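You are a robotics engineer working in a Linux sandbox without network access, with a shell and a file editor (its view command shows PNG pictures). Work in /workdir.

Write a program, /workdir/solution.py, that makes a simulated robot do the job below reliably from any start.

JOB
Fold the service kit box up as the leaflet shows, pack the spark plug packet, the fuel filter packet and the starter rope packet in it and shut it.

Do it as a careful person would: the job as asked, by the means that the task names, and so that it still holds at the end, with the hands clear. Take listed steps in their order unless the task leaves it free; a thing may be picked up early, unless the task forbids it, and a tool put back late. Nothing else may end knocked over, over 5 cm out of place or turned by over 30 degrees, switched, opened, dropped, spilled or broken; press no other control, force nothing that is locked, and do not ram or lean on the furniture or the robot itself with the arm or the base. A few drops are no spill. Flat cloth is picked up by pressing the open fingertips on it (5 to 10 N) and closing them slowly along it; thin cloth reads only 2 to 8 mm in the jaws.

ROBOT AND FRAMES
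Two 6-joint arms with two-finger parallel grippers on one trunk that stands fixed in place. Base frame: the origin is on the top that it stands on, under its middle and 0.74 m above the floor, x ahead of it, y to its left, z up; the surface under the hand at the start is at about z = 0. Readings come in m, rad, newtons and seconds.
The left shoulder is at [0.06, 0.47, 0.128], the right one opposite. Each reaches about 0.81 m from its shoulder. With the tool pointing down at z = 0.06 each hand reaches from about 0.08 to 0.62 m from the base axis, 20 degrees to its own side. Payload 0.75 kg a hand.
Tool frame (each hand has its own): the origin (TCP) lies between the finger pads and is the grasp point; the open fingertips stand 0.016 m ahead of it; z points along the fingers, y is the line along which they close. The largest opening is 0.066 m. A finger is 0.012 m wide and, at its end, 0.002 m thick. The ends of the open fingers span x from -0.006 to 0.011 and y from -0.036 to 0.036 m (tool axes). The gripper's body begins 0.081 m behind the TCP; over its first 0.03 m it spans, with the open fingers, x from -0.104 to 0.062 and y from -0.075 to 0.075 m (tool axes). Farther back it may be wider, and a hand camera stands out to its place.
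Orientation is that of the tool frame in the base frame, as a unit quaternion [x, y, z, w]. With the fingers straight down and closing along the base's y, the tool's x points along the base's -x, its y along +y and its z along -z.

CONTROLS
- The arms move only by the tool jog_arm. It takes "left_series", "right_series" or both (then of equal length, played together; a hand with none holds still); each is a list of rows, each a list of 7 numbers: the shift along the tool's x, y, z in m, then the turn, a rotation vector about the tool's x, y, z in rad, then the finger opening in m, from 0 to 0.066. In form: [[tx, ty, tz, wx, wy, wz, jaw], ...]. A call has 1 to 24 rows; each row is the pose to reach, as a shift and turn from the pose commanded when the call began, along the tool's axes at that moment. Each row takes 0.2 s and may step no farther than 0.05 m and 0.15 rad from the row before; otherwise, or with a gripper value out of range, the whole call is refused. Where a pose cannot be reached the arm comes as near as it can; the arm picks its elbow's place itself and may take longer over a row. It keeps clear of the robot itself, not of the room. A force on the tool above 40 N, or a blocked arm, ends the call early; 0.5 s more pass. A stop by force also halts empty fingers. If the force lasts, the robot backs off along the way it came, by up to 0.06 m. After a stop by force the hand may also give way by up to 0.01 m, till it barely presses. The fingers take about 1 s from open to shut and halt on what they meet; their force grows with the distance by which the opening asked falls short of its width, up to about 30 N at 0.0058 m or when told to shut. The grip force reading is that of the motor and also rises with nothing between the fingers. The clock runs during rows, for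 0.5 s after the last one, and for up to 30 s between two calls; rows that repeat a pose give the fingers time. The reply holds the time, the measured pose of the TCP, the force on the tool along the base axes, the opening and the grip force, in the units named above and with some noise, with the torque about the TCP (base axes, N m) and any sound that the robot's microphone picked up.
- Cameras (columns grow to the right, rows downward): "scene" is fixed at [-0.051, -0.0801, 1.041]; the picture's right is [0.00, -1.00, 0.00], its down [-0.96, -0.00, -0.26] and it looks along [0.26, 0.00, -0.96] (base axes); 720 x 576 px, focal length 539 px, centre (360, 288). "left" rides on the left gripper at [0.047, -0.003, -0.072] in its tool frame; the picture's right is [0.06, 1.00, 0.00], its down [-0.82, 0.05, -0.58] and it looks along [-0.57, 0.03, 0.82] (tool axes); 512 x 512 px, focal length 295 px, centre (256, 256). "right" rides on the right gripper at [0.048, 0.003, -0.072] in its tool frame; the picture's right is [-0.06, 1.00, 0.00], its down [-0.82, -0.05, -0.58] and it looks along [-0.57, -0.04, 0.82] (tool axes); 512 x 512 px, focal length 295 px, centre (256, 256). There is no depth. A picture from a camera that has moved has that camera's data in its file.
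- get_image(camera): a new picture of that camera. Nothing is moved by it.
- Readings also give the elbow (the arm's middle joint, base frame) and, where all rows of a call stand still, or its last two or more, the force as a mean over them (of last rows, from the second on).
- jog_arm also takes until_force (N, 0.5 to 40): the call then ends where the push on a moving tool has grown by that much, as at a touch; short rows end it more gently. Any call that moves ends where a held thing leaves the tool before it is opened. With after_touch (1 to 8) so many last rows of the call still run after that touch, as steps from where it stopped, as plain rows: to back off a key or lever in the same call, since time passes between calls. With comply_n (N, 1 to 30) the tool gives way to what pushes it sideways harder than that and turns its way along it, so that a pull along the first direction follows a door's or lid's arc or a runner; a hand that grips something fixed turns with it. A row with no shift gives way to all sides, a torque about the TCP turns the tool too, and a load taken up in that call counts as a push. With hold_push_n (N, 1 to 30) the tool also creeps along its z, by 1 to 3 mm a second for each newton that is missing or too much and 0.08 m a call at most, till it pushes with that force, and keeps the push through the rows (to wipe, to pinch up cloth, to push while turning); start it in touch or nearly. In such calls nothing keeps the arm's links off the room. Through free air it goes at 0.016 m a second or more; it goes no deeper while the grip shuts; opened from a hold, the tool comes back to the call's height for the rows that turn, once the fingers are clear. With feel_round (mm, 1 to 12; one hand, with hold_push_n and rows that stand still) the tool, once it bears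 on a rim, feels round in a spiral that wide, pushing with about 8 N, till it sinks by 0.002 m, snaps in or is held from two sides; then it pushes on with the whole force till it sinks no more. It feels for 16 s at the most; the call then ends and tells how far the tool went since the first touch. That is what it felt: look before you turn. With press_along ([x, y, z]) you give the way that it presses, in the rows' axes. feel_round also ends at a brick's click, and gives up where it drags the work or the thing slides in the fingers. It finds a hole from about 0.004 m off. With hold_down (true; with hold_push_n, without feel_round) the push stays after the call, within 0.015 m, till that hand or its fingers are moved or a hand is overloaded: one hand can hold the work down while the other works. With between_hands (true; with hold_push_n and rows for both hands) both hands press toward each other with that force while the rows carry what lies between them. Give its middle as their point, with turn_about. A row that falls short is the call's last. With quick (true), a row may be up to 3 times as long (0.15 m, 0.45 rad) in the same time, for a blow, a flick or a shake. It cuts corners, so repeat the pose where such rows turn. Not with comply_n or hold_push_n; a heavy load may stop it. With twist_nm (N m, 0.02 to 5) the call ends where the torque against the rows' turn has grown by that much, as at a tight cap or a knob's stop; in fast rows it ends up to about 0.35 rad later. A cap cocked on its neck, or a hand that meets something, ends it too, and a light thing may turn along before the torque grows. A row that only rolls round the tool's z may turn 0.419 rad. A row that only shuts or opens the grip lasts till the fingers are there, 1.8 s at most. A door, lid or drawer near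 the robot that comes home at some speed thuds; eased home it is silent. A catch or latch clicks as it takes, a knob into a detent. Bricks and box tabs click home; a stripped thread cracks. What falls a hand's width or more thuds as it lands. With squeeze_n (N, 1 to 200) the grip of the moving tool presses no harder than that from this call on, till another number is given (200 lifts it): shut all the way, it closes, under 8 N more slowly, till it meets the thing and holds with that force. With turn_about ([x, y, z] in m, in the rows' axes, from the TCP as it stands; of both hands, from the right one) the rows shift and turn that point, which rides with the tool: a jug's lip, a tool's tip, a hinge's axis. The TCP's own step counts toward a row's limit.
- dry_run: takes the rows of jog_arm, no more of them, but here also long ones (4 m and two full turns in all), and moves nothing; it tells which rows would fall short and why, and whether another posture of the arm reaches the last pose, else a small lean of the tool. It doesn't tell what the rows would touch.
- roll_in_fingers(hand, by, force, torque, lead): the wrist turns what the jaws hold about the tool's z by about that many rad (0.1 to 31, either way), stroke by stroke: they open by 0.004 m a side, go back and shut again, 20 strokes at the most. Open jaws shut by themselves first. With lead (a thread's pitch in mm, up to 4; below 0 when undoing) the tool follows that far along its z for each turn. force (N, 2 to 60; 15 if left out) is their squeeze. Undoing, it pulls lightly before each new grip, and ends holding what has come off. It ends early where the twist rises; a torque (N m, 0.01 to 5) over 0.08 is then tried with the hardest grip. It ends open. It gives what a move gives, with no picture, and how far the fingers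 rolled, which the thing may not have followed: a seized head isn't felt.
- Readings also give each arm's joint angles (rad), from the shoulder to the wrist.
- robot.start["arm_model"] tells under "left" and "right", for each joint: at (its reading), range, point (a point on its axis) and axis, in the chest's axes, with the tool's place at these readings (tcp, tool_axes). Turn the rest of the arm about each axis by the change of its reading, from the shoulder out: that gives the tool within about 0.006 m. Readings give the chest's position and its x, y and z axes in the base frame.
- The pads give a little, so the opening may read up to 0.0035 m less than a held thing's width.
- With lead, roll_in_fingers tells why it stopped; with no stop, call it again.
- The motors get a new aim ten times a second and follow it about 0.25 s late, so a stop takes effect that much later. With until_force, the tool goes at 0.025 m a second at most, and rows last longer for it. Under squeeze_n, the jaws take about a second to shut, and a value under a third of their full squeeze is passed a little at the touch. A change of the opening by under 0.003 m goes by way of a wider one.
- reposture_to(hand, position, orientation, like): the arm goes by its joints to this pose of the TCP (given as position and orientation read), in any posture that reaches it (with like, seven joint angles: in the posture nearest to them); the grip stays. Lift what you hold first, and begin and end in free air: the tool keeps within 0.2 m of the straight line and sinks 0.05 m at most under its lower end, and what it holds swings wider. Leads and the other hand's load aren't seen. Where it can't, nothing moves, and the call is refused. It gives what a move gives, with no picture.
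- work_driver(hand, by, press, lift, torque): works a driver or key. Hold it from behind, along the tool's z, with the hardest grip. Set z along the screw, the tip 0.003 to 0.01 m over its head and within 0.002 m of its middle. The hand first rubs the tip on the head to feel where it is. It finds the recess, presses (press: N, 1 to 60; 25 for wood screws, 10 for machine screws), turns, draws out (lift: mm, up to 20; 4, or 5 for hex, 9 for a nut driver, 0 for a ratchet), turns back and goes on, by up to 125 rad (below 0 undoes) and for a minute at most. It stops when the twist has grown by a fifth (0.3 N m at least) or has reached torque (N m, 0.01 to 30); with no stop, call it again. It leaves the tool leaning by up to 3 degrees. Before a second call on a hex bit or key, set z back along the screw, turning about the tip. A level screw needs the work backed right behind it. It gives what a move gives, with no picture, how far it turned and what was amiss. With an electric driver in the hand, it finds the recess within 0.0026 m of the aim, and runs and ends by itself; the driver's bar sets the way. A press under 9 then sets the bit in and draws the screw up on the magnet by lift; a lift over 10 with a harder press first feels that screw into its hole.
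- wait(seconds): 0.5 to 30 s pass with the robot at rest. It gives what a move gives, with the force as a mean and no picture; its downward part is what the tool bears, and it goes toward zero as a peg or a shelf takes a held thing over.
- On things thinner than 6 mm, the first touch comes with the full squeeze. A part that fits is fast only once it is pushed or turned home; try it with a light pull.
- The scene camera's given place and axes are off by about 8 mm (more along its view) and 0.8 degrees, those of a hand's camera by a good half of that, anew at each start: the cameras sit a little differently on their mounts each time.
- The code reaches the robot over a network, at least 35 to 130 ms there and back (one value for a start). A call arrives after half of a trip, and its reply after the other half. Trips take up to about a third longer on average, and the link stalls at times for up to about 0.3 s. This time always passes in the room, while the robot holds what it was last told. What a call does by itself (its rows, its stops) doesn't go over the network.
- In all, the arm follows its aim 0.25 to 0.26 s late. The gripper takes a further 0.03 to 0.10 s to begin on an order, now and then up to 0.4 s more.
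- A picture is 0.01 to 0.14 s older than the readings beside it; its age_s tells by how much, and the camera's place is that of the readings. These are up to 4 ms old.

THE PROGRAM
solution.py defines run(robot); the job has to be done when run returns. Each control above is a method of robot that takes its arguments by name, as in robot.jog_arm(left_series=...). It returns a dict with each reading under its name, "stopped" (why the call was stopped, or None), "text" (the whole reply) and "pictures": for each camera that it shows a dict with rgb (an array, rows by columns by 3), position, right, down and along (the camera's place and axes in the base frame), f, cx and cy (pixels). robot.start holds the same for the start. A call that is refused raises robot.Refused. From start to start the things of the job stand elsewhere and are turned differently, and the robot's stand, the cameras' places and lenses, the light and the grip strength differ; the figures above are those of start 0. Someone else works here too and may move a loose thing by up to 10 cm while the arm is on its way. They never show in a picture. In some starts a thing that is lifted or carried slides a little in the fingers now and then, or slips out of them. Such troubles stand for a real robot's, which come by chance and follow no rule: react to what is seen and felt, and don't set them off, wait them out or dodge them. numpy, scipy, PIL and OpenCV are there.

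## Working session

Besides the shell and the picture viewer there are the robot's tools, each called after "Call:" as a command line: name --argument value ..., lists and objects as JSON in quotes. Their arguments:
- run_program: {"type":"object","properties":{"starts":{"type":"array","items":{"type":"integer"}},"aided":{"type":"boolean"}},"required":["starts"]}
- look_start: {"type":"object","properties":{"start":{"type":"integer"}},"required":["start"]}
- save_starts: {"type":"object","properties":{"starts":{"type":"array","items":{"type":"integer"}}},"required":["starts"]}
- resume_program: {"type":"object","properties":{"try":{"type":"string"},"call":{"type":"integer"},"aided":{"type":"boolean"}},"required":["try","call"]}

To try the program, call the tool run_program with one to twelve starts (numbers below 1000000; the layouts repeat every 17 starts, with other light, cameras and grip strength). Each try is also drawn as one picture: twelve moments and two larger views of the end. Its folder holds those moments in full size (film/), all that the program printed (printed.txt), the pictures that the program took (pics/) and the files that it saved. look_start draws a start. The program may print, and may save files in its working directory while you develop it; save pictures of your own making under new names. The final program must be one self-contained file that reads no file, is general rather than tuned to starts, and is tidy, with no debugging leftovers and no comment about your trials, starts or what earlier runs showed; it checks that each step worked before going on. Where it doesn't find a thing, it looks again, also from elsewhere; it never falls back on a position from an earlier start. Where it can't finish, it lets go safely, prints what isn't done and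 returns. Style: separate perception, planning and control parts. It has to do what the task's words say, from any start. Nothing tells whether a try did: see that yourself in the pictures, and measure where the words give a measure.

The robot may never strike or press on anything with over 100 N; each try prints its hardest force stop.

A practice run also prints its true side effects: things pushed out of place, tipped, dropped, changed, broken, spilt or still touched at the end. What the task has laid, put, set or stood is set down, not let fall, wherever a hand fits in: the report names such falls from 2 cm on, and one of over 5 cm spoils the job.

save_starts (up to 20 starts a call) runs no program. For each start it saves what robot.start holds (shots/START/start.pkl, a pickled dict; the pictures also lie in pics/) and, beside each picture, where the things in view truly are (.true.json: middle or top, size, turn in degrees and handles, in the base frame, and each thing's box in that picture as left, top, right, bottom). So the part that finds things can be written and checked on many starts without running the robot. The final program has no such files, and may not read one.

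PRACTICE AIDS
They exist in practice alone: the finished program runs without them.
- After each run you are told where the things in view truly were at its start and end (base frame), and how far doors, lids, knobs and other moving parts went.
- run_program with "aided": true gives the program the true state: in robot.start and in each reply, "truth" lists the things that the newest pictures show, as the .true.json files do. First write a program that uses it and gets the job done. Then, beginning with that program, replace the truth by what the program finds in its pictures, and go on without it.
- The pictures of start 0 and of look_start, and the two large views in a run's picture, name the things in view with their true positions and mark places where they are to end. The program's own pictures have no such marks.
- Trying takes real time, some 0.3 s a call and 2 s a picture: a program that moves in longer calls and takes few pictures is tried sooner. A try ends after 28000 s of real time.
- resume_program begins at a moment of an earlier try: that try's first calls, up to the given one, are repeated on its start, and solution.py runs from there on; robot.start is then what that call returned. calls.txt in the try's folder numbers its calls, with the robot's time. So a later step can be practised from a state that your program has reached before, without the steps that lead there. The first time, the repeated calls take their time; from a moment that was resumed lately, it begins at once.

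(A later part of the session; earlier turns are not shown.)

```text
truly, at the start (base frame, m): service kit box middle [0.144, -0.277, 0.002], turned -168.0 degrees; spark plug packet middle [0.164, 0.001, 0.01], turned 78.0 degrees; service kit box inside top [0.144, -0.279, 0.003], turned -168.0 degrees; fuel filter packet middle [0.292, 0.038, 0.01], turned -39.0 degrees; starter rope packet middle [0.642, 0.127, 0.009], turned 154.0 degrees; service kit box left back ear middle [0.279, -0.334, 0.002], turned to 0.0 degrees (shut 90.0, open 0.0); service kit box left lid wing middle [0.286, -0.418, 0.002], turned to 0.0 degrees (shut 90.0, open 0.0); box leaflet middle [0.532, -0.196, 0.133], turned -77.0 degrees; service kit box left side middle [0.261, -0.252, 0.002], turned to 0.0 degrees (shut 90.0, open 0.0); service kit box back wall middle [0.162, -0.36, 0.002], turned to -0.0 degrees (shut 90.0, open 0.0); service kit box lid middle [0.179, -0.439, 0.002], turned to -0.0 degrees (shut 90.0, open 0.0); service kit box left front ear middle [0.243, -0.166, 0.002], turned to -0.0 degrees (shut 90.0, open 0.0); service kit box lid flap middle [0.195, -0.512, 0.002], turned to 0.0 degrees (shut 90.0, open 0.0); service kit box front wall middle [0.126, -0.194, 0.002], turned to -0.0 degrees (shut 90.0, open 0.0); service kit box wall top middle [0.12, -0.168, 0.002], turned to -0.0 degrees (shut 90.0, open 0.0); service kit box inner wall middle [0.114, -0.142, 0.002], turned to -0.0 degrees (shut 90.0, open 0.0)
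truly, at the end (base frame, m): service kit box middle [0.144, -0.277, 0.002], turned -168.0 degrees; spark plug packet middle [0.423, 0.435, 0.01], turned 0.0 degrees; service kit box inside top [0.144, -0.279, 0.003], turned -168.0 degrees; fuel filter packet middle [0.292, 0.038, 0.01], turned -39.0 degrees; starter rope packet middle [0.332, 0.437, 0.009], turned 28.0 degrees; service kit box lid flap middle [0.195, -0.512, 0.002], turned to 0.0 degrees (shut 90.0, open 0.0); service kit box left lid wing middle [0.286, -0.418, 0.002], turned to 0.0 degrees (shut 90.0, open 0.0); service kit box lid middle [0.179, -0.439, 0.002], turned to -0.0 degrees (shut 90.0, open 0.0); service kit box left back ear middle [0.279, -0.334, 0.002], turned to 0.0 degrees (shut 90.0, open 0.0); service kit box back wall middle [0.162, -0.36, 0.002], turned to -0.0 degrees (shut 90.0, open 0.0); service kit box left side middle [0.261, -0.252, 0.002], turned to 0.0 degrees (shut 90.0, open 0.0); service kit box right side middle [0.026, -0.303, 0.002], turned to 0.0 degrees (shut 90.0, open 0.0); service kit box front wall middle [0.126, -0.194, 0.002], turned to -0.0 degrees (shut 90.0, open 0.0); service kit box left front ear middle [0.243, -0.166, 0.002], turned to -0.0 degrees (shut 90.0, open 0.0); service kit box wall top middle [0.12, -0.168, 0.002], turned to -0.0 degrees (shut 90.0, open 0.0); box leaflet middle [0.532, -0.196, 0.133], turned -77.0 degrees
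truly, parts that move: service kit box left back ear turns from 90 (shut) to 0 (open) degrees: 0 at the start, 0 to 0 on the way, 0 at the end; service kit box left lid wing turns from 90 (shut) to 0 (open) degrees: 0 at the start, 0 to 0 on the way, 0 at the end; service kit box left side turns from 90 (shut) to 0 (open) degrees: 0 at the start, 0 to 0 on the way, 0 at the end; service kit box back wall turns from 90 (shut) to 0 (open) degrees: -0 at the start, -0 to -0 on the way, -0 at the end; service kit box lid turns from 90 (shut) to 0 (open) degrees: -0 at the start, -0 to -0 on the way, -0 at the end; service kit box left front ear turns from 90 (shut) to 0 (open) degrees: -0 at the start, -0 to -0 on the way, -0 at the end; service kit box lid flap turns from 90 (shut) to 0 (open) degrees: 0 at the start, 0 to 0 on the way, 0 at the end; service kit box front wall turns from 90 (shut) to 0 (open) degrees: -0 at the start, -0 to -0 on the way, -0 at the end
Trying again, as no hand can carry the fuel filter packet.
Trying again, as no hand can carry the fuel filter packet.
Trying again, as no hand can carry the fuel filter packet.
Trying again, as no hand can carry the fuel filter packet.
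Trying again, as no hand can carry the fuel filter packet.
Trying again, as no hand can carry the fuel filter packet.
Trying again, as no hand can carry the fuel filter packet.
Trying again, as no hand can carry the fuel filter packet.
Giving up, as fuel filter has been tried too often.
Not done: folding the box up, packing the starter rope packet, packing the fuel filter packet, packing the spark plug packet, shutting the box.

start 204: the program ran to its end; ended at 1138 s after 487 calls; force stops 2, the hardest at 40 N; side effects: none; picture: runs/095_start204/film.png
truly, at the start (base frame, m): service kit box middle [0.088, -0.216, 0.002], turned -149.0 degrees; spark plug packet middle [0.183, 0.001, 0.01], turned -55.0 degrees; service kit box inside top [0.089, -0.217, 0.003], turned -149.0 degrees; fuel filter packet middle [0.273, -0.101, 0.01], turned 14.0 degrees; starter rope packet middle [0.484, 0.135, 0.009], turned -99.0 degrees; service kit box left front ear middle [0.145, -0.078, 0.002], turned to -0.0 degrees (shut 90.0, open 0.0); service kit box left side middle [0.191, -0.153, 0.002], turned to 0.0 degrees (shut 90.0, open 0.0); service kit box left back ear middle [0.235, -0.225, 0.002], turned to 0.0 degrees (shut 90.0, open 0.0); box leaflet middle [0.521, -0.185, 0.133], turned -80.0 degrees; service kit box left lid wing middle [0.269, -0.302, 0.002], turned to 0.0 degrees (shut 90.0, open 0.0); service kit box lid flap middle [0.214, -0.421, 0.002], turned to 0.0 degrees (shut 90.0, open 0.0); service kit box front wall middle [0.044, -0.143, 0.002], turned to -0.0 degrees (shut 90.0, open 0.0); service kit box wall top middle [0.03, -0.12, 0.002], turned to -0.0 degrees (shut 90.0, open 0.0); service kit box lid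 middle [0.175, -0.357, 0.002], turned to -0.0 degrees (shut 90.0, open 0.0); service kit box inner wall middle [0.016, -0.097, 0.002], turned to -0.0 degrees (shut 90.0, open 0.0); service kit box back wall middle [0.133, -0.288, 0.002], turned to -0.0 degrees (shut 90.0, open 0.0)
truly, at the end (base frame, m): service kit box middle [0.223, -0.063, 0.002], turned -137.0 degrees; service kit box inside top [0.224, -0.064, 0.003], turned -137.0 degrees; service kit box right side middle [0.153, -0.129, 0.025], turned to 89.6 degrees (shut 90.0, open 0.0); service kit box back wall middle [0.266, -0.108, 0.025], turned to 88.3 degrees (shut 90.0, open 0.0); box leaflet middle [0.521, -0.185, 0.133], turned -80.0 degrees; service kit box lid middle [0.227, -0.067, 0.046], turned to 94.2 degrees (shut 90.0, open 0.0)
truly, parts that move: service kit box left front ear turns from 90 (shut) to 0 (open) degrees: -0 at the start, -49.9 to 160.1 on the way, 89.6 at the end; service kit box left side turns from 90 (shut) to 0 (open) degrees: 0 at the start, 0 to 153.6 on the way, 89.6 at the end; service kit box left back ear turns from 90 (shut) to 0 (open) degrees: 0 at the start, -49.9 to 159.6 on the way, 89.5 at the end; service kit box left lid wing turns from 90 (shut) to 0 (open) degrees: 0 at the start, 0 to 172 on the way, 89 at the end; service kit box lid flap turns from 90 (shut) to 0 (open) degrees: 0 at the start, 0 to 109.6 on the way, 85.6 at the end; service kit box front wall turns from 90 (shut) to 0 (open) degrees: -0 at the start, -3.1 to 90.8 on the way, 89.4 at the end; service kit box wall top turns from 90 (shut) to 0 (open) degrees: -0 at the start, -0.5 to 97.4 on the way, 92.5 at the end; service kit box lid turns from 90 (shut) to 0 (open) degrees: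 -0 at the start, -0.2 to 94.2 on the way, 94.2 at the end
Trying again, as the arm stopped in row 10 (right hand): the force on the tool passed its limit at 40 N.
Trying again, as the arm stopped in row 8 (left hand): the force on the tool passed its limit at 40 N.
The box is folded, packed and shut.

start 205: the program ran to its end; ended at 1373 s after 586 calls; force stops 3, the hardest at 42 N; side effects: none; picture: runs/095_start205/film.png
truly, at the start (base frame, m): service kit box middle [0.155, -0.15, 0.002], turned 98.0 degrees; spark plug packet middle [0.206, 0.146, 0.01], turned 4.0 degrees; service kit box inside top [0.154, -0.15, 0.003], turned 98.0 degrees; fuel filter packet middle [0.074, 0.08, 0.01], turned -90.0 degrees; starter rope packet middle [0.497, 0.193, 0.009], turned 32.0 degrees; service kit box inner wall middle [0.292, -0.13, 0.002], turned to -0.0 degrees (shut 90.0, open 0.0); service kit box wall top middle [0.266, -0.134, 0.002], turned to -0.0 degrees (shut 90.0, open 0.0); service kit box front wall middle [0.24, -0.138, 0.002], turned to -0.0 degrees (shut 90.0, open 0.0); service kit box right front ear middle [0.225, -0.018, 0.002], turned to -0.0 degrees (shut 90.0, open 0.0); box leaflet middle [0.499, -0.295, 0.133], turned -104.0 degrees; service kit box left front ear middle [0.259, -0.256, 0.002], turned to -0.0 degrees (shut 90.0, open 0.0); service kit box right side middle [0.138, -0.031, 0.002], turned to 0.0 degrees (shut 90.0, open 0.0); service kit box left side middle [0.172, -0.269, 0.002], turned to 0.0 degrees (shut 90.0, open 0.0); service kit box back wall middle [0.071, -0.162, 0.002], turned to -0.0 degrees (shut 90.0, open 0.0); service kit box right back ear middle [0.054, -0.043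, 0.002], turned to 0.0 degrees (shut 90.0, open 0.0); service kit box left back ear middle [0.088, -0.28, 0.002], turned to 0.0 degrees (shut 90.0, open 0.0)
truly, at the end (base frame, m): service kit box middle [0.348, 0.025, 0.002], turned 76.0 degrees; spark plug packet middle [0.331, -0.027, 0.013], turned -14.0 degrees; service kit box inside top [0.347, 0.026, 0.003], turned 76.0 degrees; fuel filter packet middle [0.355, 0.076, 0.013], turned -14.0 degrees; starter rope packet middle [0.337, 0.022, 0.012], turned 166.0 degrees; red spray tip middle [0.18, 0.35, 0.008], turned -83.0 degrees; box leaflet middle [0.499, -0.295, 0.133], turned -104.0 degrees; service kit box right lid wing middle [0.312, 0.13, 0.091], turned to 88.9 degrees (shut 90.0, open 0.0); service kit box right back ear middle [0.308, 0.108, 0.025], turned to 89.1 degrees (shut 90.0, open 0.0); service kit box right side middle [0.372, 0.119, 0.025], turned to 90.0 degrees (shut 90.0, open 0.0); service kit box lid flap middle [0.298, 0.038, 0.162], turned to 28.6 degrees (shut 90.0, open 0.0); service kit box left lid wing middle [0.267, -0.049, 0.091], turned to 88.8 degrees (shut 90.0, open 0.0); service kit box lid middle [0.272, 0.044, 0.093], turned to 53.1 degrees (shut 90.0, open 0.0); service kit box left side middle [0.325, -0.068, 0.025], turned to 89.3 degrees (shut 90.0, open 0.0)
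truly, parts that move: service kit box inner wall turns from 90 (shut) to 0 (open) degrees: -0 at the start, -0 to 110.7 on the way, 89.7 at the end; service kit box wall top turns from 90 (shut) to 0 (open) degrees: -0 at the start, -0.2 to 97.9 on the way, 89.4 at the end; service kit box front wall turns from 90 (shut) to 0 (open) degrees: -0 at the start, -2.5 to 90.8 on the way, 89.4 at the end; service kit box right front ear turns from 90 (shut) to 0 (open) degrees: -0 at the start, -69.7 to 157.8 on the way, 89.6 at the end; service kit box left front ear turns from 90 (shut) to 0 (open) degrees: -0 at the start, -65 to 161.4 on the way, 90 at the end; service kit box right side turns from 90 (shut) to 0 (open) degrees: 0 at the start, 0 to 159.4 on the way, 90 at the end; service kit box left side turns from 90 (shut) to 0 (open) degrees: 0 at the start, 0 to 155.8 on the way, 89.3 at the end; service kit box back wall turns from 90 (shut) to 0 (open) degrees: -0 at the start, -1.8 to 90.5 on the way, 50.4 at the end
Trying again, as the arm stopped in row 10 (right hand): the force on the tool passed its limit at 42 N.
Trying again, as the arm stopped in row 3 (right hand): the force on the tool passed its limit at 40 N.
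Trying again, as the arm stopped in row 9 (left hand): the force on the tool passed its limit at 40 N.
Trying again, as no place suits the next step.
Trying again, as no place suits the next step.
Trying again, as no place suits the next step.
Trying again, as no place suits the next step.
Trying again, as no place suits the next step.
Trying again, as no place suits the next step.
Trying again, as no place suits the next step.
Trying again, as no place suits the next step.
Trying again, as no place suits the next step.
Trying again, as no place suits the next step.
Trying again, as no place suits the next step.
Trying again, as no place suits the next step.
Trying again, as no place suits the next step.
Trying again, as no place suits the next step.
Trying again, as no place suits the next step.
Trying again, as no place suits the next step.
Trying again, as no place suits the next step.
Trying again, as no place suits the next step.
Trying again, as no place suits the next step.
Trying again, as no place suits the next step.
Trying again, as no place suits the next step.
Trying again, as no place suits the next step.
Giving up, as sliding the carton has been tried too often.
Not done: shutting the box.

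start 206: the program ran to its end; ended at 1298 s after 559 calls; force stops 1, the hardest at 40 N; side effects: none; picture: runs/095_start206/film.png
truly, at the start (base frame, m): service kit box middle [0.085, -0.26, 0.002], turned -67.0 degrees; spark plug packet middle [0.264, 0.067, 0.01], turned 56.0 degrees; service kit box inside top [0.087, -0.26, 0.003], turned -67.0 degrees; fuel filter packet middle [0.416, 0.094, 0.01], turned 124.0 degrees; starter rope packet middle [0.4, 0.234, 0.009], turned -79.0 degrees; service kit box left lid wing middle [0.197, -0.094, 0.002], turned to 0.0 degrees (shut 90.0, open 0.0); service kit box lid flap middle [0.307, -0.166, 0.002], turned to 0.0 degrees (shut 90.0, open 0.0); service kit box right lid wing middle [0.283, -0.295, 0.002], turned to 0.0 degrees (shut 90.0, open 0.0); box leaflet middle [0.567, -0.25, 0.133], turned -85.0 degrees; service kit box left back ear middle [0.116, -0.117, 0.002], turned to 0.0 degrees (shut 90.0, open 0.0); service kit box lid middle [0.237, -0.195, 0.002], turned to -0.0 degrees (shut 90.0, open 0.0); service kit box right back ear middle [0.21, -0.337, 0.002], turned to 0.0 degrees (shut 90.0, open 0.0); service kit box back wall middle [0.164, -0.227, 0.002], turned to -0.0 degrees (shut 90.0, open 0.0); service kit box right side middle [0.132, -0.371, 0.002], turned to 0.0 degrees (shut 90.0, open 0.0); service kit box left side middle [0.038, -0.15, 0.002], turned to 0.0 degrees (shut 90.0, open 0.0); red spray tip middle [0.18, 0.35, 0.008], turned -83.0 degrees
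truly, at the end (base frame, m): service kit box middle [0.22, -0.002, 0.002], turned -61.0 degrees; service kit box inside top [0.221, -0.001, 0.003], turned -61.0 degrees; yellow spray tip middle [0.22, 0.43, 0.008], turned -95.0 degrees; red spray tip middle [0.18, 0.35, 0.008], turned -83.0 degrees; box leaflet middle [0.567, -0.25, 0.133], turned -85.0 degrees; service kit box right side middle [0.266, -0.087, 0.025], turned to 89.7 degrees (shut 90.0, open 0.0); service kit box left lid wing middle [0.18, 0.082, 0.029], turned to 87.9 degrees (shut 90.0, open 0.0); service kit box left side middle [0.173, 0.083, 0.025], turned to 89.5 degrees (shut 90.0, open 0.0)
truly, parts that move: service kit box left lid wing turns from 90 (shut) to 0 (open) degrees: 0 at the start, 0 to 172 on the way, 87.9 at the end; service kit box lid flap turns from 90 (shut) to 0 (open) degrees: 0 at the start, 0 to 101.7 on the way, 85.2 at the end; service kit box right lid wing turns from 90 (shut) to 0 (open) degrees: 0 at the start, 0 to 172 on the way, 87.9 at the end; service kit box left back ear turns from 90 (shut) to 0 (open) degrees: 0 at the start, -44.1 to 159 on the way, 89.4 at the end; service kit box lid turns from 90 (shut) to 0 (open) degrees: -0 at the start, -0.1 to 94.5 on the way, 94.5 at the end; service kit box right back ear turns from 90 (shut) to 0 (open) degrees: 0 at the start, -41.9 to 166.7 on the way, 89.4 at the end; service kit box back wall turns from 90 (shut) to 0 (open) degrees: -0 at the start, -2.8 to 90.5 on the way, 87.4 at the end; service kit box right side turns from 90 (shut) to 0 (open) degrees: 0 at the start, 0 to 151.3 on the way, 89.7 at the end
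Trying again, as the arm stopped in row 9 (right hand): the force on the tool passed its limit at 40 N.
The box is folded, packed and shut.

start 207: the program ran to its end; ended at 1302 s after 557 calls; force stops 2, the hardest at 40 N; side effects: none; picture: runs/095_start207/film.png
truly, at the start (base frame, m): service kit box middle [0.193, -0.192, 0.002], turned -150.0 degrees; spark plug packet middle [0.338, 0.189, 0.01], turned 170.0 degrees; service kit box inside top [0.193, -0.194, 0.003], turned -150.0 degrees; fuel filter packet middle [0.252, 0.074, 0.01], turned 20.0 degrees; starter rope packet middle [0.367, 0.106, 0.009], turned -86.0 degrees; service kit box left front ear middle [0.252, -0.056, 0.002], turned to -0.0 degrees (shut 90.0, open 0.0); service kit box left side middle [0.297, -0.132, 0.002], turned to 0.0 degrees (shut 90.0, open 0.0); service kit box left back ear middle [0.339, -0.205, 0.002], turned to 0.0 degrees (shut 90.0, open 0.0); box leaflet middle [0.523, -0.197, 0.133], turned -82.0 degrees; service kit box back wall middle [0.235, -0.266, 0.002], turned to -0.0 degrees (shut 90.0, open 0.0); service kit box left lid wing middle [0.371, -0.283, 0.002], turned to 0.0 degrees (shut 90.0, open 0.0); service kit box lid middle [0.276, -0.335, 0.002], turned to -0.0 degrees (shut 90.0, open 0.0); service kit box front wall middle [0.15, -0.118, 0.002], turned to -0.0 degrees (shut 90.0, open 0.0); service kit box wall top middle [0.136, -0.095, 0.002], turned to -0.0 degrees (shut 90.0, open 0.0); red spray tip middle [0.18, 0.35, 0.008], turned -83.0 degrees; service kit box inner wall middle [0.123, -0.072, 0.002], turned to -0.0 degrees (shut 90.0, open 0.0)
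truly, at the end (base frame, m): service kit box inside top [0.215, 0.117, 0.003], turned -43.0 degrees; yellow spray tip middle [0.22, 0.43, 0.008], turned -95.0 degrees; red spray tip middle [0.18, 0.35, 0.008], turned -83.0 degrees; service kit box left lid wing middle [0.149, 0.182, 0.03], turned to 88.8 degrees (shut 90.0, open 0.0); service kit box left side middle [0.143, 0.181, 0.025], turned to 89.7 degrees (shut 90.0, open 0.0); service kit box back wall middle [0.256, 0.162, 0.025], turned to 87.4 degrees (shut 90.0, open 0.0); service kit box lid middle [0.218, 0.121, 0.047], turned to 94.0 degrees (shut 90.0, open 0.0); box leaflet middle [0.523, -0.197, 0.133], turned -82.0 degrees; service kit box wall top middle [0.174, 0.073, 0.048], turned to 94.3 degrees (shut 90.0, open 0.0); service kit box lid flap middle [0.179, 0.079, 0.027], turned to 85.5 degrees (shut 90.0, open 0.0); service kit box inner wall middle [0.176, 0.076, 0.025], turned to 84.8 degrees (shut 90.0, open 0.0); service kit box front wall middle [0.171, 0.07, 0.025], turned to 89.4 degrees (shut 90.0, open 0.0)
truly, parts that move: service kit box left front ear turns from 90 (shut) to 0 (open) degrees: -0 at the start, -43.6 to 157.8 on the way, 89.6 at the end; service kit box left side turns from 90 (shut) to 0 (open) degrees: 0 at the start, 0 to 152 on the way, 89.7 at the end; service kit box left back ear turns from 90 (shut) to 0 (open) degrees: 0 at the start, -43.6 to 159.7 on the way, 89.4 at the end; service kit box back wall turns from 90 (shut) to 0 (open) degrees: -0 at the start, -1.6 to 90.5 on the way, 87.4 at the end; service kit box left lid wing turns from 90 (shut) to 0 (open) degrees: 0 at the start, 0 to 172 on the way, 88.8 at the end; service kit box lid turns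 from 90 (shut) to 0 (open) degrees: -0 at the start, -0.2 to 94 on the way, 94 at the end; service kit box front wall turns from 90 (shut) to 0 (open) degrees: -0 at the start, -2.4 to 90.9 on the way, 89.4 at the end; service kit box wall top turns from 90 (shut) to 0 (open) degrees: -0 at the start, -0 to 104.9 on the way, 94.3 at the end
Trying again, as the arm stopped in row 9 (right hand): the force on the tool passed its limit at 40 N.
Trying again, as an arm could not follow its path.
Trying again, as the left hand did not come down on the card.
Trying again, as the arm stopped in row 8 (left hand): the force on the tool passed its limit at 40 N.
The box is folded, packed and shut.

start 208: the program ran to its end; ended at 1553 s after 673 calls; force stops 5, the hardest at 40 N; side effects: none; picture: runs/095_start208/film.png
truly, at the start (base frame, m): service kit box middle [0.214, -0.144, 0.002], turned -38.0 degrees; spark plug packet middle [0.087, 0.098, 0.01], turned 172.0 degrees; service kit box inside top [0.215, -0.143, 0.003], turned -38.0 degrees; fuel filter packet middle [0.237, 0.162, 0.01], turned 120.0 degrees; starter rope packet middle [0.677, 0.153, 0.009], turned 20.0 degrees; service kit box lid flap middle [0.363, 0.044, 0.002], turned to 0.0 degrees (shut 90.0, open 0.0); service kit box right back ear middle [0.36, -0.152, 0.002], turned to 0.0 degrees (shut 90.0, open 0.0); service kit box right side middle [0.308, -0.219, 0.002], turned to 0.0 degrees (shut 90.0, open 0.0); service kit box back wall middle [0.267, -0.077, 0.002], turned to -0.0 degrees (shut 90.0, open 0.0); service kit box left lid wing middle [0.232, 0.055, 0.002], turned to 0.0 degrees (shut 90.0, open 0.0); service kit box lid middle [0.316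, -0.015, 0.002], turned to -0.0 degrees (shut 90.0, open 0.0); service kit box right lid wing middle [0.404, -0.08, 0.002], turned to 0.0 degrees (shut 90.0, open 0.0); service kit box right front ear middle [0.253, -0.287, 0.002], turned to -0.0 degrees (shut 90.0, open 0.0); box leaflet middle [0.549, -0.132, 0.133], turned -105.0 degrees; service kit box front wall middle [0.161, -0.211, 0.002], turned to -0.0 degrees (shut 90.0, open 0.0); service kit box wall top middle [0.144, -0.232, 0.002], turned to -0.0 degrees (shut 90.0, open 0.0)
truly, at the end (base frame, m): service kit box middle [0.239, 0.021, 0.002], turned -52.0 degrees; service kit box inside top [0.24, 0.022, 0.003], turned -52.0 degrees; yellow spray tip middle [0.22, 0.43, 0.008], turned -95.0 degrees; red spray tip middle [0.18, 0.35, 0.008], turned -83.0 degrees; service kit box left lid wing middle [0.186, 0.097, 0.029], turned to 88.5 degrees (shut 90.0, open 0.0); service kit box left side middle [0.179, 0.097, 0.025], turned to 89.9 degrees (shut 90.0, open 0.0)
truly, parts that move: service kit box lid flap turns from 90 (shut) to 0 (open) degrees: 0 at the start, 0 to 101 on the way, 84.4 at the end; service kit box right back ear turns from 90 (shut) to 0 (open) degrees: 0 at the start, -75.2 to 159.3 on the way, 89.4 at the end; service kit box right side turns from 90 (shut) to 0 (open) degrees: 0 at the start, 0 to 160.2 on the way, 89.7 at the end; service kit box back wall turns from 90 (shut) to 0 (open) degrees: -0 at the start, -0.6 to 90.5 on the way, 87.4 at the end; service kit box left lid wing turns from 90 (shut) to 0 (open) degrees: 0 at the start, 0 to 172 on the way, 88.5 at the end; service kit box lid turns from 90 (shut) to 0 (open) degrees: -0 at the start, -0.3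 to 95.2 on the way, 95.2 at the end; service kit box right lid wing turns from 90 (shut) to 0 (open) degrees: 0 at the start, 0 to 172 on the way, 89.3 at the end; service kit box right front ear turns from 90 (shut) to 0 (open) degrees: -0 at the start, -75.3 to 152.8 on the way, 89.6 at the end
Trying again, as the arm stopped in row 10 (left hand): the force on the tool passed its limit at 40 N.
Trying again, as the arm stopped in row 3 (left hand): the force on the tool passed its limit at 40 N.
Trying again, as the arm stopped in row 3 (left hand): the force on the tool passed its limit at 40 N.
Trying again, as the arm stopped in row 4 (left hand): the force on the tool passed its limit at 40 N.
Trying again, as the arm stopped in row 3 (left hand): the force on the tool passed its limit at 40 N.
The box is folded, packed and shut.

start 209: the program ran to its end; ended at 1588 s after 700 calls; force stops 3, the hardest at 40 N; side effects: none; picture: runs/095_start209/film.png
truly, at the start (base frame, m): service kit box middle [0.091, -0.297, 0.002], turned 163.0 degrees; spark plug packet middle [0.122, 0.102, 0.01], turned 8.0 degrees; service kit box inside top [0.091, -0.298, 0.003], turned 163.0 degrees; fuel filter packet middle [0.202, -0.107, 0.01], turned -129.0 degrees; starter rope packet middle [0.477, -0.012, 0.009], turned -110.0 degrees; box leaflet middle [0.389, -0.295, 0.133], turned -101.0 degrees; service kit box left side middle [0.206, -0.331, 0.002], turned to 0.0 degrees (shut 90.0, open 0.0); service kit box left back ear middle [0.182, -0.412, 0.002], turned to 0.0 degrees (shut 90.0, open 0.0); service kit box left front ear middle [0.231, -0.247, 0.002], turned to -0.0 degrees (shut 90.0, open 0.0); service kit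 box inner wall middle [0.131, -0.164, 0.002], turned to -0.0 degrees (shut 90.0, open 0.0); service kit box wall top middle [0.123, -0.189, 0.002], turned to -0.0 degrees (shut 90.0, open 0.0); service kit box back wall middle [0.067, -0.378, 0.002], turned to -0.0 degrees (shut 90.0, open 0.0); service kit box front wall middle [0.116, -0.215, 0.002], turned to -0.0 degrees (shut 90.0, open 0.0); service kit box lid middle [0.044, -0.455, 0.002], turned to -0.0 degrees (shut 90.0, open 0.0); service kit box right front ear middle [0.001, -0.179, 0.002], turned to -0.0 degrees (shut 90.0, open 0.0); service kit box right side middle [-0.024, -0.262, 0.002], turned to 0.0 degrees (shut 90.0, open 0.0)
truly, at the end (base frame, m): service kit box middle [0.171, 0.145, 0.002], turned -71.0 degrees; service kit box inside top [0.173, 0.146, 0.003], turned -71.0 degrees; box leaflet middle [0.389, -0.295, 0.133], turned -101.0 degrees; service kit box left lid wing middle [0.145, 0.234, 0.031], turned to 88.7 degrees (shut 90.0, open 0.0); service kit box left side middle [0.139, 0.236, 0.025], turned to 90.8 degrees (shut 90.0, open 0.0); service kit box back wall middle [0.23, 0.166, 0.025], turned to 87.3 degrees (shut 90.0, open 0.0); service kit box lid middle [0.178, 0.148, 0.048], turned to 92.9 degrees (shut 90.0, open 0.0); service kit box left front ear middle [0.094, 0.189, 0.025], turned to 89.6 degrees (shut 90.0, open 0.0); service kit box wall top middle [0.116, 0.126, 0.049], turned to 90.9 degrees (shut 90.0, open 0.0); service kit box lid flap middle [0.124, 0.129, 0.029], turned to 86.7 degrees (shut 90.0, open 0.0); service kit box inner wall middle [0.12, 0.127, 0.025], turned to 88.3 degrees (shut 90.0, open 0.0); service kit box front wall middle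 [0.113, 0.125, 0.025], turned to 89.4 degrees (shut 90.0, open 0.0)
truly, parts that move: service kit box left side turns from 90 (shut) to 0 (open) degrees: 0 at the start, 0 to 152.2 on the way, 90.8 at the end; service kit box left back ear turns from 90 (shut) to 0 (open) degrees: 0 at the start, -49.5 to 159.3 on the way, 89.4 at the end; service kit box left front ear turns from 90 (shut) to 0 (open) degrees: -0 at the start, -49.6 to 155.7 on the way, 89.6 at the end; service kit box inner wall turns from 90 (shut) to 0 (open) degrees: -0 at the start, -0 to 111.7 on the way, 88.3 at the end; service kit box wall top turns from 90 (shut) to 0 (open) degrees: -0 at the start, -0.5 to 111.5 on the way, 90.9 at the end; service kit box back wall turns from 90 (shut) to 0 (open) degrees: -0 at the start, -3.1 to 90.5 on the way, 87.3 at the end; service kit box front wall turns from 90 (shut) to 0 (open) degrees: -0 at the start, -3.8 to 91 on the way, 89.4 at the end; service kit box lid turns from 90 (shut) to 0 (open) degrees: -0 at the start, -0.1 to 92.9 on the way, 92.9 at the end
Trying again, as the fingers have missed the starter rope packet.
Trying again, as the arm stopped in row 8 (left hand): the force on the tool passed its limit at 40 N.
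Trying again, as the arm stopped in row 9 (left hand): the force on the tool passed its limit at 40 N.
Trying again, as the arm stopped in row 6 (right hand): the force on the tool passed its limit at 40 N.
The box is folded, packed and shut.

start 210: the program ran to its end; ended at 885 s after 367 calls; force stops 3, the hardest at 50 N; side effects: none; picture: runs/095_start210/film.png
truly, at the start (base frame, m): service kit box middle [0.194, -0.173, 0.002], turned 145.0 degrees; spark plug packet middle [0.295, 0.129, 0.01], turned -70.0 degrees; service kit box inside top [0.193, -0.174, 0.003], turned 145.0 degrees; fuel filter packet middle [0.094, 0.074, 0.01], turned -139.0 degrees; starter rope packet middle [0.344, 0.038, 0.009], turned -102.0 degrees; service kit box left front ear middle [0.342, -0.171, 0.002], turned to -0.0 degrees (shut 90.0, open 0.0); box leaflet middle [0.571, -0.112, 0.133], turned -82.0 degrees; service kit box left side middle [0.292, -0.242, 0.002], turned to 0.0 degrees (shut 90.0, open 0.0); service kit box wall top middle [0.259, -0.081, 0.002], turned to -0.0 degrees (shut 90.0, open 0.0); service kit box inner wall middle [0.274, -0.06, 0.002], turned to -0.0 degrees (shut 90.0, open 0.0); service kit box front wall middle [0.243, -0.103, 0.002], turned to -0.0 degrees (shut 90.0, open 0.0); service kit box left back ear middle [0.243, -0.311, 0.002], turned to 0.0 degrees (shut 90.0, open 0.0); service kit box right front ear middle [0.146, -0.032, 0.002], turned to -0.0 degrees (shut 90.0, open 0.0); service kit box back wall middle [0.145, -0.242, 0.002], turned to -0.0 degrees (shut 90.0, open 0.0); service kit box left lid wing middle [0.186, -0.373, 0.002], turned to 0.0 degrees (shut 90.0, open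 0.0); service kit box right side middle [0.096, -0.103, 0.002], turned to 0.0 degrees (shut 90.0, open 0.0)
truly, at the end (base frame, m): service kit box middle [0.115, -0.144, 0.002], turned 112.0 degrees; spark plug packet middle [0.324, 0.53, 0.01], turned -120.0 degrees; service kit box inside top [0.114, -0.145, 0.003], turned 112.0 degrees; fuel filter packet middle [0.414, 0.44, 0.01], turned -179.0 degrees; starter rope packet middle [0.325, 0.44, 0.009], turned 180.0 degrees; yellow spray tip middle [0.22, 0.43, 0.008], turned -95.0 degrees; red spray tip middle [0.18, 0.35, 0.008], turned -83.0 degrees; service kit box left side middle [0.152, -0.235, 0.025], turned to 85.9 degrees (shut 90.0, open 0.0); service kit box left front ear middle [0.198, -0.185, 0.027], turned to 84.1 degrees (shut 90.0, open 0.0); service kit box left back ear middle [0.086, -0.233, 0.027], turned to 84.9 degrees (shut 90.0, open 0.0); service kit box left lid wing middle [0.0, -0.308, 0.002], turned to 0.0 degrees (shut 90.0, open 0.0); service kit box inner wall middle [0.178, -0.119, 0.051], turned to 67.6 degrees (shut 90.0, open 0.0); service kit box wall top middle [0.199, -0.11, 0.042], turned to 45.3 degrees (shut 90.0, open 0.0); service kit box front wall middle [0.186, -0.116, 0.02], turned to 51.5 degrees (shut 90.0, open 0.0); service kit box back wall middle [0.036, -0.176, 0.002], turned to 0.0 degrees (shut 90.0, open 0.0); service kit box lid middle [-0.038, -0.205, 0.002], turned to -0.1 degrees (shut 90.0, open 0.0)
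truly, parts that move: service kit box left front ear turns from 90 (shut) to 0 (open) degrees: -0 at the start, -45.9 to 161.4 on the way, 84.1 at the end; service kit box left side turns from 90 (shut) to 0 (open) degrees: 0 at the start, 0 to 152.7 on the way, 85.9 at the end; service kit box wall top turns from 90 (shut) to 0 (open) degrees: -0 at the start, -0.5 to 87.5 on the way, 45.3 at the end; service kit box inner wall turns from 90 (shut) to 0 (open) degrees: -0 at the start, -0 to 118.5 on the way, 67.6 at the end; service kit box front wall turns from 90 (shut) to 0 (open) degrees: -0 at the start, -2.3 to 90.6 on the way, 51.5 at the end; service kit box left back ear turns from 90 (shut) to 0 (open) degrees: 0 at the start, -45.9 to 160.1 on the way, 84.9 at the end; service kit box right front ear turns from 90 (shut) to 0 (open) degrees: -0 at the start, -73.9 to 159 on the way, 84.8 at the end; service kit box back wall turns from 90 (shut) to 0 (open) degrees: -0 at the start, -1 to 2 on the way, 0 at the end
Trying again, as an arm could not follow its path.
Giving up, as an arm could not follow its path.
Not done: folding the box up, packing the starter rope packet, packing the fuel filter packet, packing the spark plug packet, shutting the box.

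start 211: the program ran to its end; ended at 1524 s after 651 calls; force stops 2, the hardest at 41 N; side effects: none; picture: runs/095_start211/film.png
truly, at the start (base frame, m): service kit box middle [0.177, -0.262, 0.002], turned 119.0 degrees; spark plug packet middle [0.287, 0.094, 0.01], turned -1.0 degrees; service kit box inside top [0.176, -0.263, 0.003], turned 119.0 degrees; fuel filter packet middle [0.123, -0.02, 0.01], turned 100.0 degrees; starter rope packet middle [0.474, 0.135, 0.009], turned 76.0 degrees; service kit box left front ear middle [0.312, -0.324, 0.002], turned to -0.0 degrees (shut 90.0, open 0.0); service kit box right front ear middle [0.195, -0.114, 0.002], turned to -0.0 degrees (shut 90.0, open 0.0); box leaflet middle [0.46, -0.183, 0.133], turned -86.0 degrees; service kit box left side middle [0.236, -0.367, 0.002], turned to 0.0 degrees (shut 90.0, open 0.0); service kit box inner wall middle [0.298, -0.194, 0.002], turned to -0.0 degrees (shut 90.0, open 0.0); service kit box wall top middle [0.275, -0.207, 0.002], turned to -0.0 degrees (shut 90.0, open 0.0); service kit box front wall middle [0.251, -0.22, 0.002], turned to -0.0 degrees (shut 90.0, open 0.0); service kit box right side middle [0.118, -0.157, 0.002], turned to 0.0 degrees (shut 90.0, open 0.0); service kit box left back ear middle [0.162, -0.408, 0.002], turned to 0.0 degrees (shut 90.0, open 0.0); service kit box back wall middle [0.103, -0.303, 0.002], turned to -0.0 degrees (shut 90.0, open 0.0); service kit box right back ear middle [0.045, -0.199, 0.002], turned to 0.0 degrees (shut 90.0, open 0.0)
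truly, at the end (base frame, m): service kit box middle [0.207, 0.078, 0.002], turned -51.0 degrees; service kit box inside top [0.208, 0.079, 0.003], turned -51.0 degrees; yellow spray tip middle [0.22, 0.43, 0.008], turned -95.0 degrees; red spray tip middle [0.18, 0.35, 0.008], turned -83.0 degrees; service kit box left lid wing middle [0.152, 0.153, 0.031], turned to 88.1 degrees (shut 90.0, open 0.0); service kit box left side middle [0.146, 0.153, 0.025], turned to 90.4 degrees (shut 90.0, open 0.0); box leaflet middle [0.461, -0.182, 0.133], turned -86.0 degrees; service kit box back wall middle [0.255, 0.118, 0.025], turned to 87.3 degrees (shut 90.0, open 0.0); service kit box lid middle [0.212, 0.083, 0.048], turned to 93.1 degrees (shut 90.0, open 0.0)
truly, parts that move: service kit box left front ear turns from 90 (shut) to 0 (open) degrees: -0 at the start, -75.8 to 161.3 on the way, 89.6 at the end; service kit box right front ear turns from 90 (shut) to 0 (open) degrees: -0 at the start, -72.2 to 157.8 on the way, 89.6 at the end; service kit box left side turns from 90 (shut) to 0 (open) degrees: 0 at the start, 0 to 160.8 on the way, 90.4 at the end; service kit box inner wall turns from 90 (shut) to 0 (open) degrees: -0 at the start, -0.6 to 107.3 on the way, 87.4 at the end; service kit box wall top turns from 90 (shut) to 0 (open) degrees: -0 at the start, -0.5 to 111.3 on the way, 91.7 at the end; service kit box front wall turns from 90 (shut) to 0 (open) degrees: -0 at the start, -1.3 to 90.6 on the way, 89.4 at the end; service kit box right side turns from 90 (shut) to 0 (open) degrees: 0 at the start, 0 to 160.1 on the way, 89.7 at the end; service kit box left back ear turns from 90 (shut) to 0 (open) degrees: 0 at the start, -75.8 to 159.8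 on the way, 89.4 at the end
Trying again, as the arm stopped in row 3 (right hand): the force on the tool passed its limit at 41 N.
Trying again, as the arm stopped in row 7 (left hand): the force on the tool passed its limit at 40 N.
Trying again, as the carton does not slide as it should.
Trying again, as an arm could not follow its path.
Trying again, as an arm could not follow its path.
Trying again, as the fingers have missed the starter rope packet.
The box is folded, packed and shut.
```

```bash
cd /workdir; ls runs/095_start210 | head; sort runs/095_start210/printed.txt | uniq -c; tail -50 runs/095_start210/calls.txt | cut -c1-330; ls runs/095_start210/pics | tail -8
```

```text
calls.txt
film
film.png
pics
printed.txt
solution.py
      1 Giving up, as an arm could not follow its path.
      1 Not done: folding the box up, packing the starter rope packet, packing the fuel filter packet, packing the spark plug packet, shutting the box.
      1 Trying again, as an arm could not follow its path.
318 775.3 s jog_arm
319 775.4 s get_image
320 779.1 s jog_arm
321 783.6 s jog_arm
322 784.4 s reposture_to
323 785.8 s jog_arm
324 785.9 s get_image
325 787.4 s jog_arm
326 789.0 s jog_arm
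327 790.2 s jog_arm
328 794.6 s jog_arm
329 794.7 s get_image
330 796.2 s jog_arm
331 801.5 s jog_arm
332 802.9 s jog_arm
333 805.0 s jog_arm
334 809.2 s jog_arm
335 811.6 s jog_arm
336 812.6 s reposture_to
337 815.6 s jog_arm
338 815.8 s get_image
339 822.1 s jog_arm
340 824.3 s jog_arm
341 824.4 s get_image
342 827.6 s jog_arm
343 828.4 s reposture_to
344 834.0 s jog_arm
345 839.4 s jog_arm
346 842.3 s jog_arm
347 845.2 s jog_arm
348 845.3 s get_image
349 846.8 s jog_arm
350 848.4 s jog_arm
351 849.6 s jog_arm
352 853.3 s jog_arm
353 853.4 s get_image
354 855.2 s jog_arm
355 860.8 s jog_arm
356 862.3 s jog_arm
357 863.7 s jog_arm
358 865.7 s jog_arm
359 867.0 s jog_arm
360 868.4 s jog_arm
361 869.9 s jog_arm
362 870.7 s jog_arm
363 871.6 s reposture_to
364 877.1 s jog_arm
365 879.7 s jog_arm
366 880.5 s reposture_to
367 884.6 s jog_arm
386_left.json
386_left.png
389_left.json
389_left.png
397_left.json
397_left.png
402_right.json
402_right.png
```

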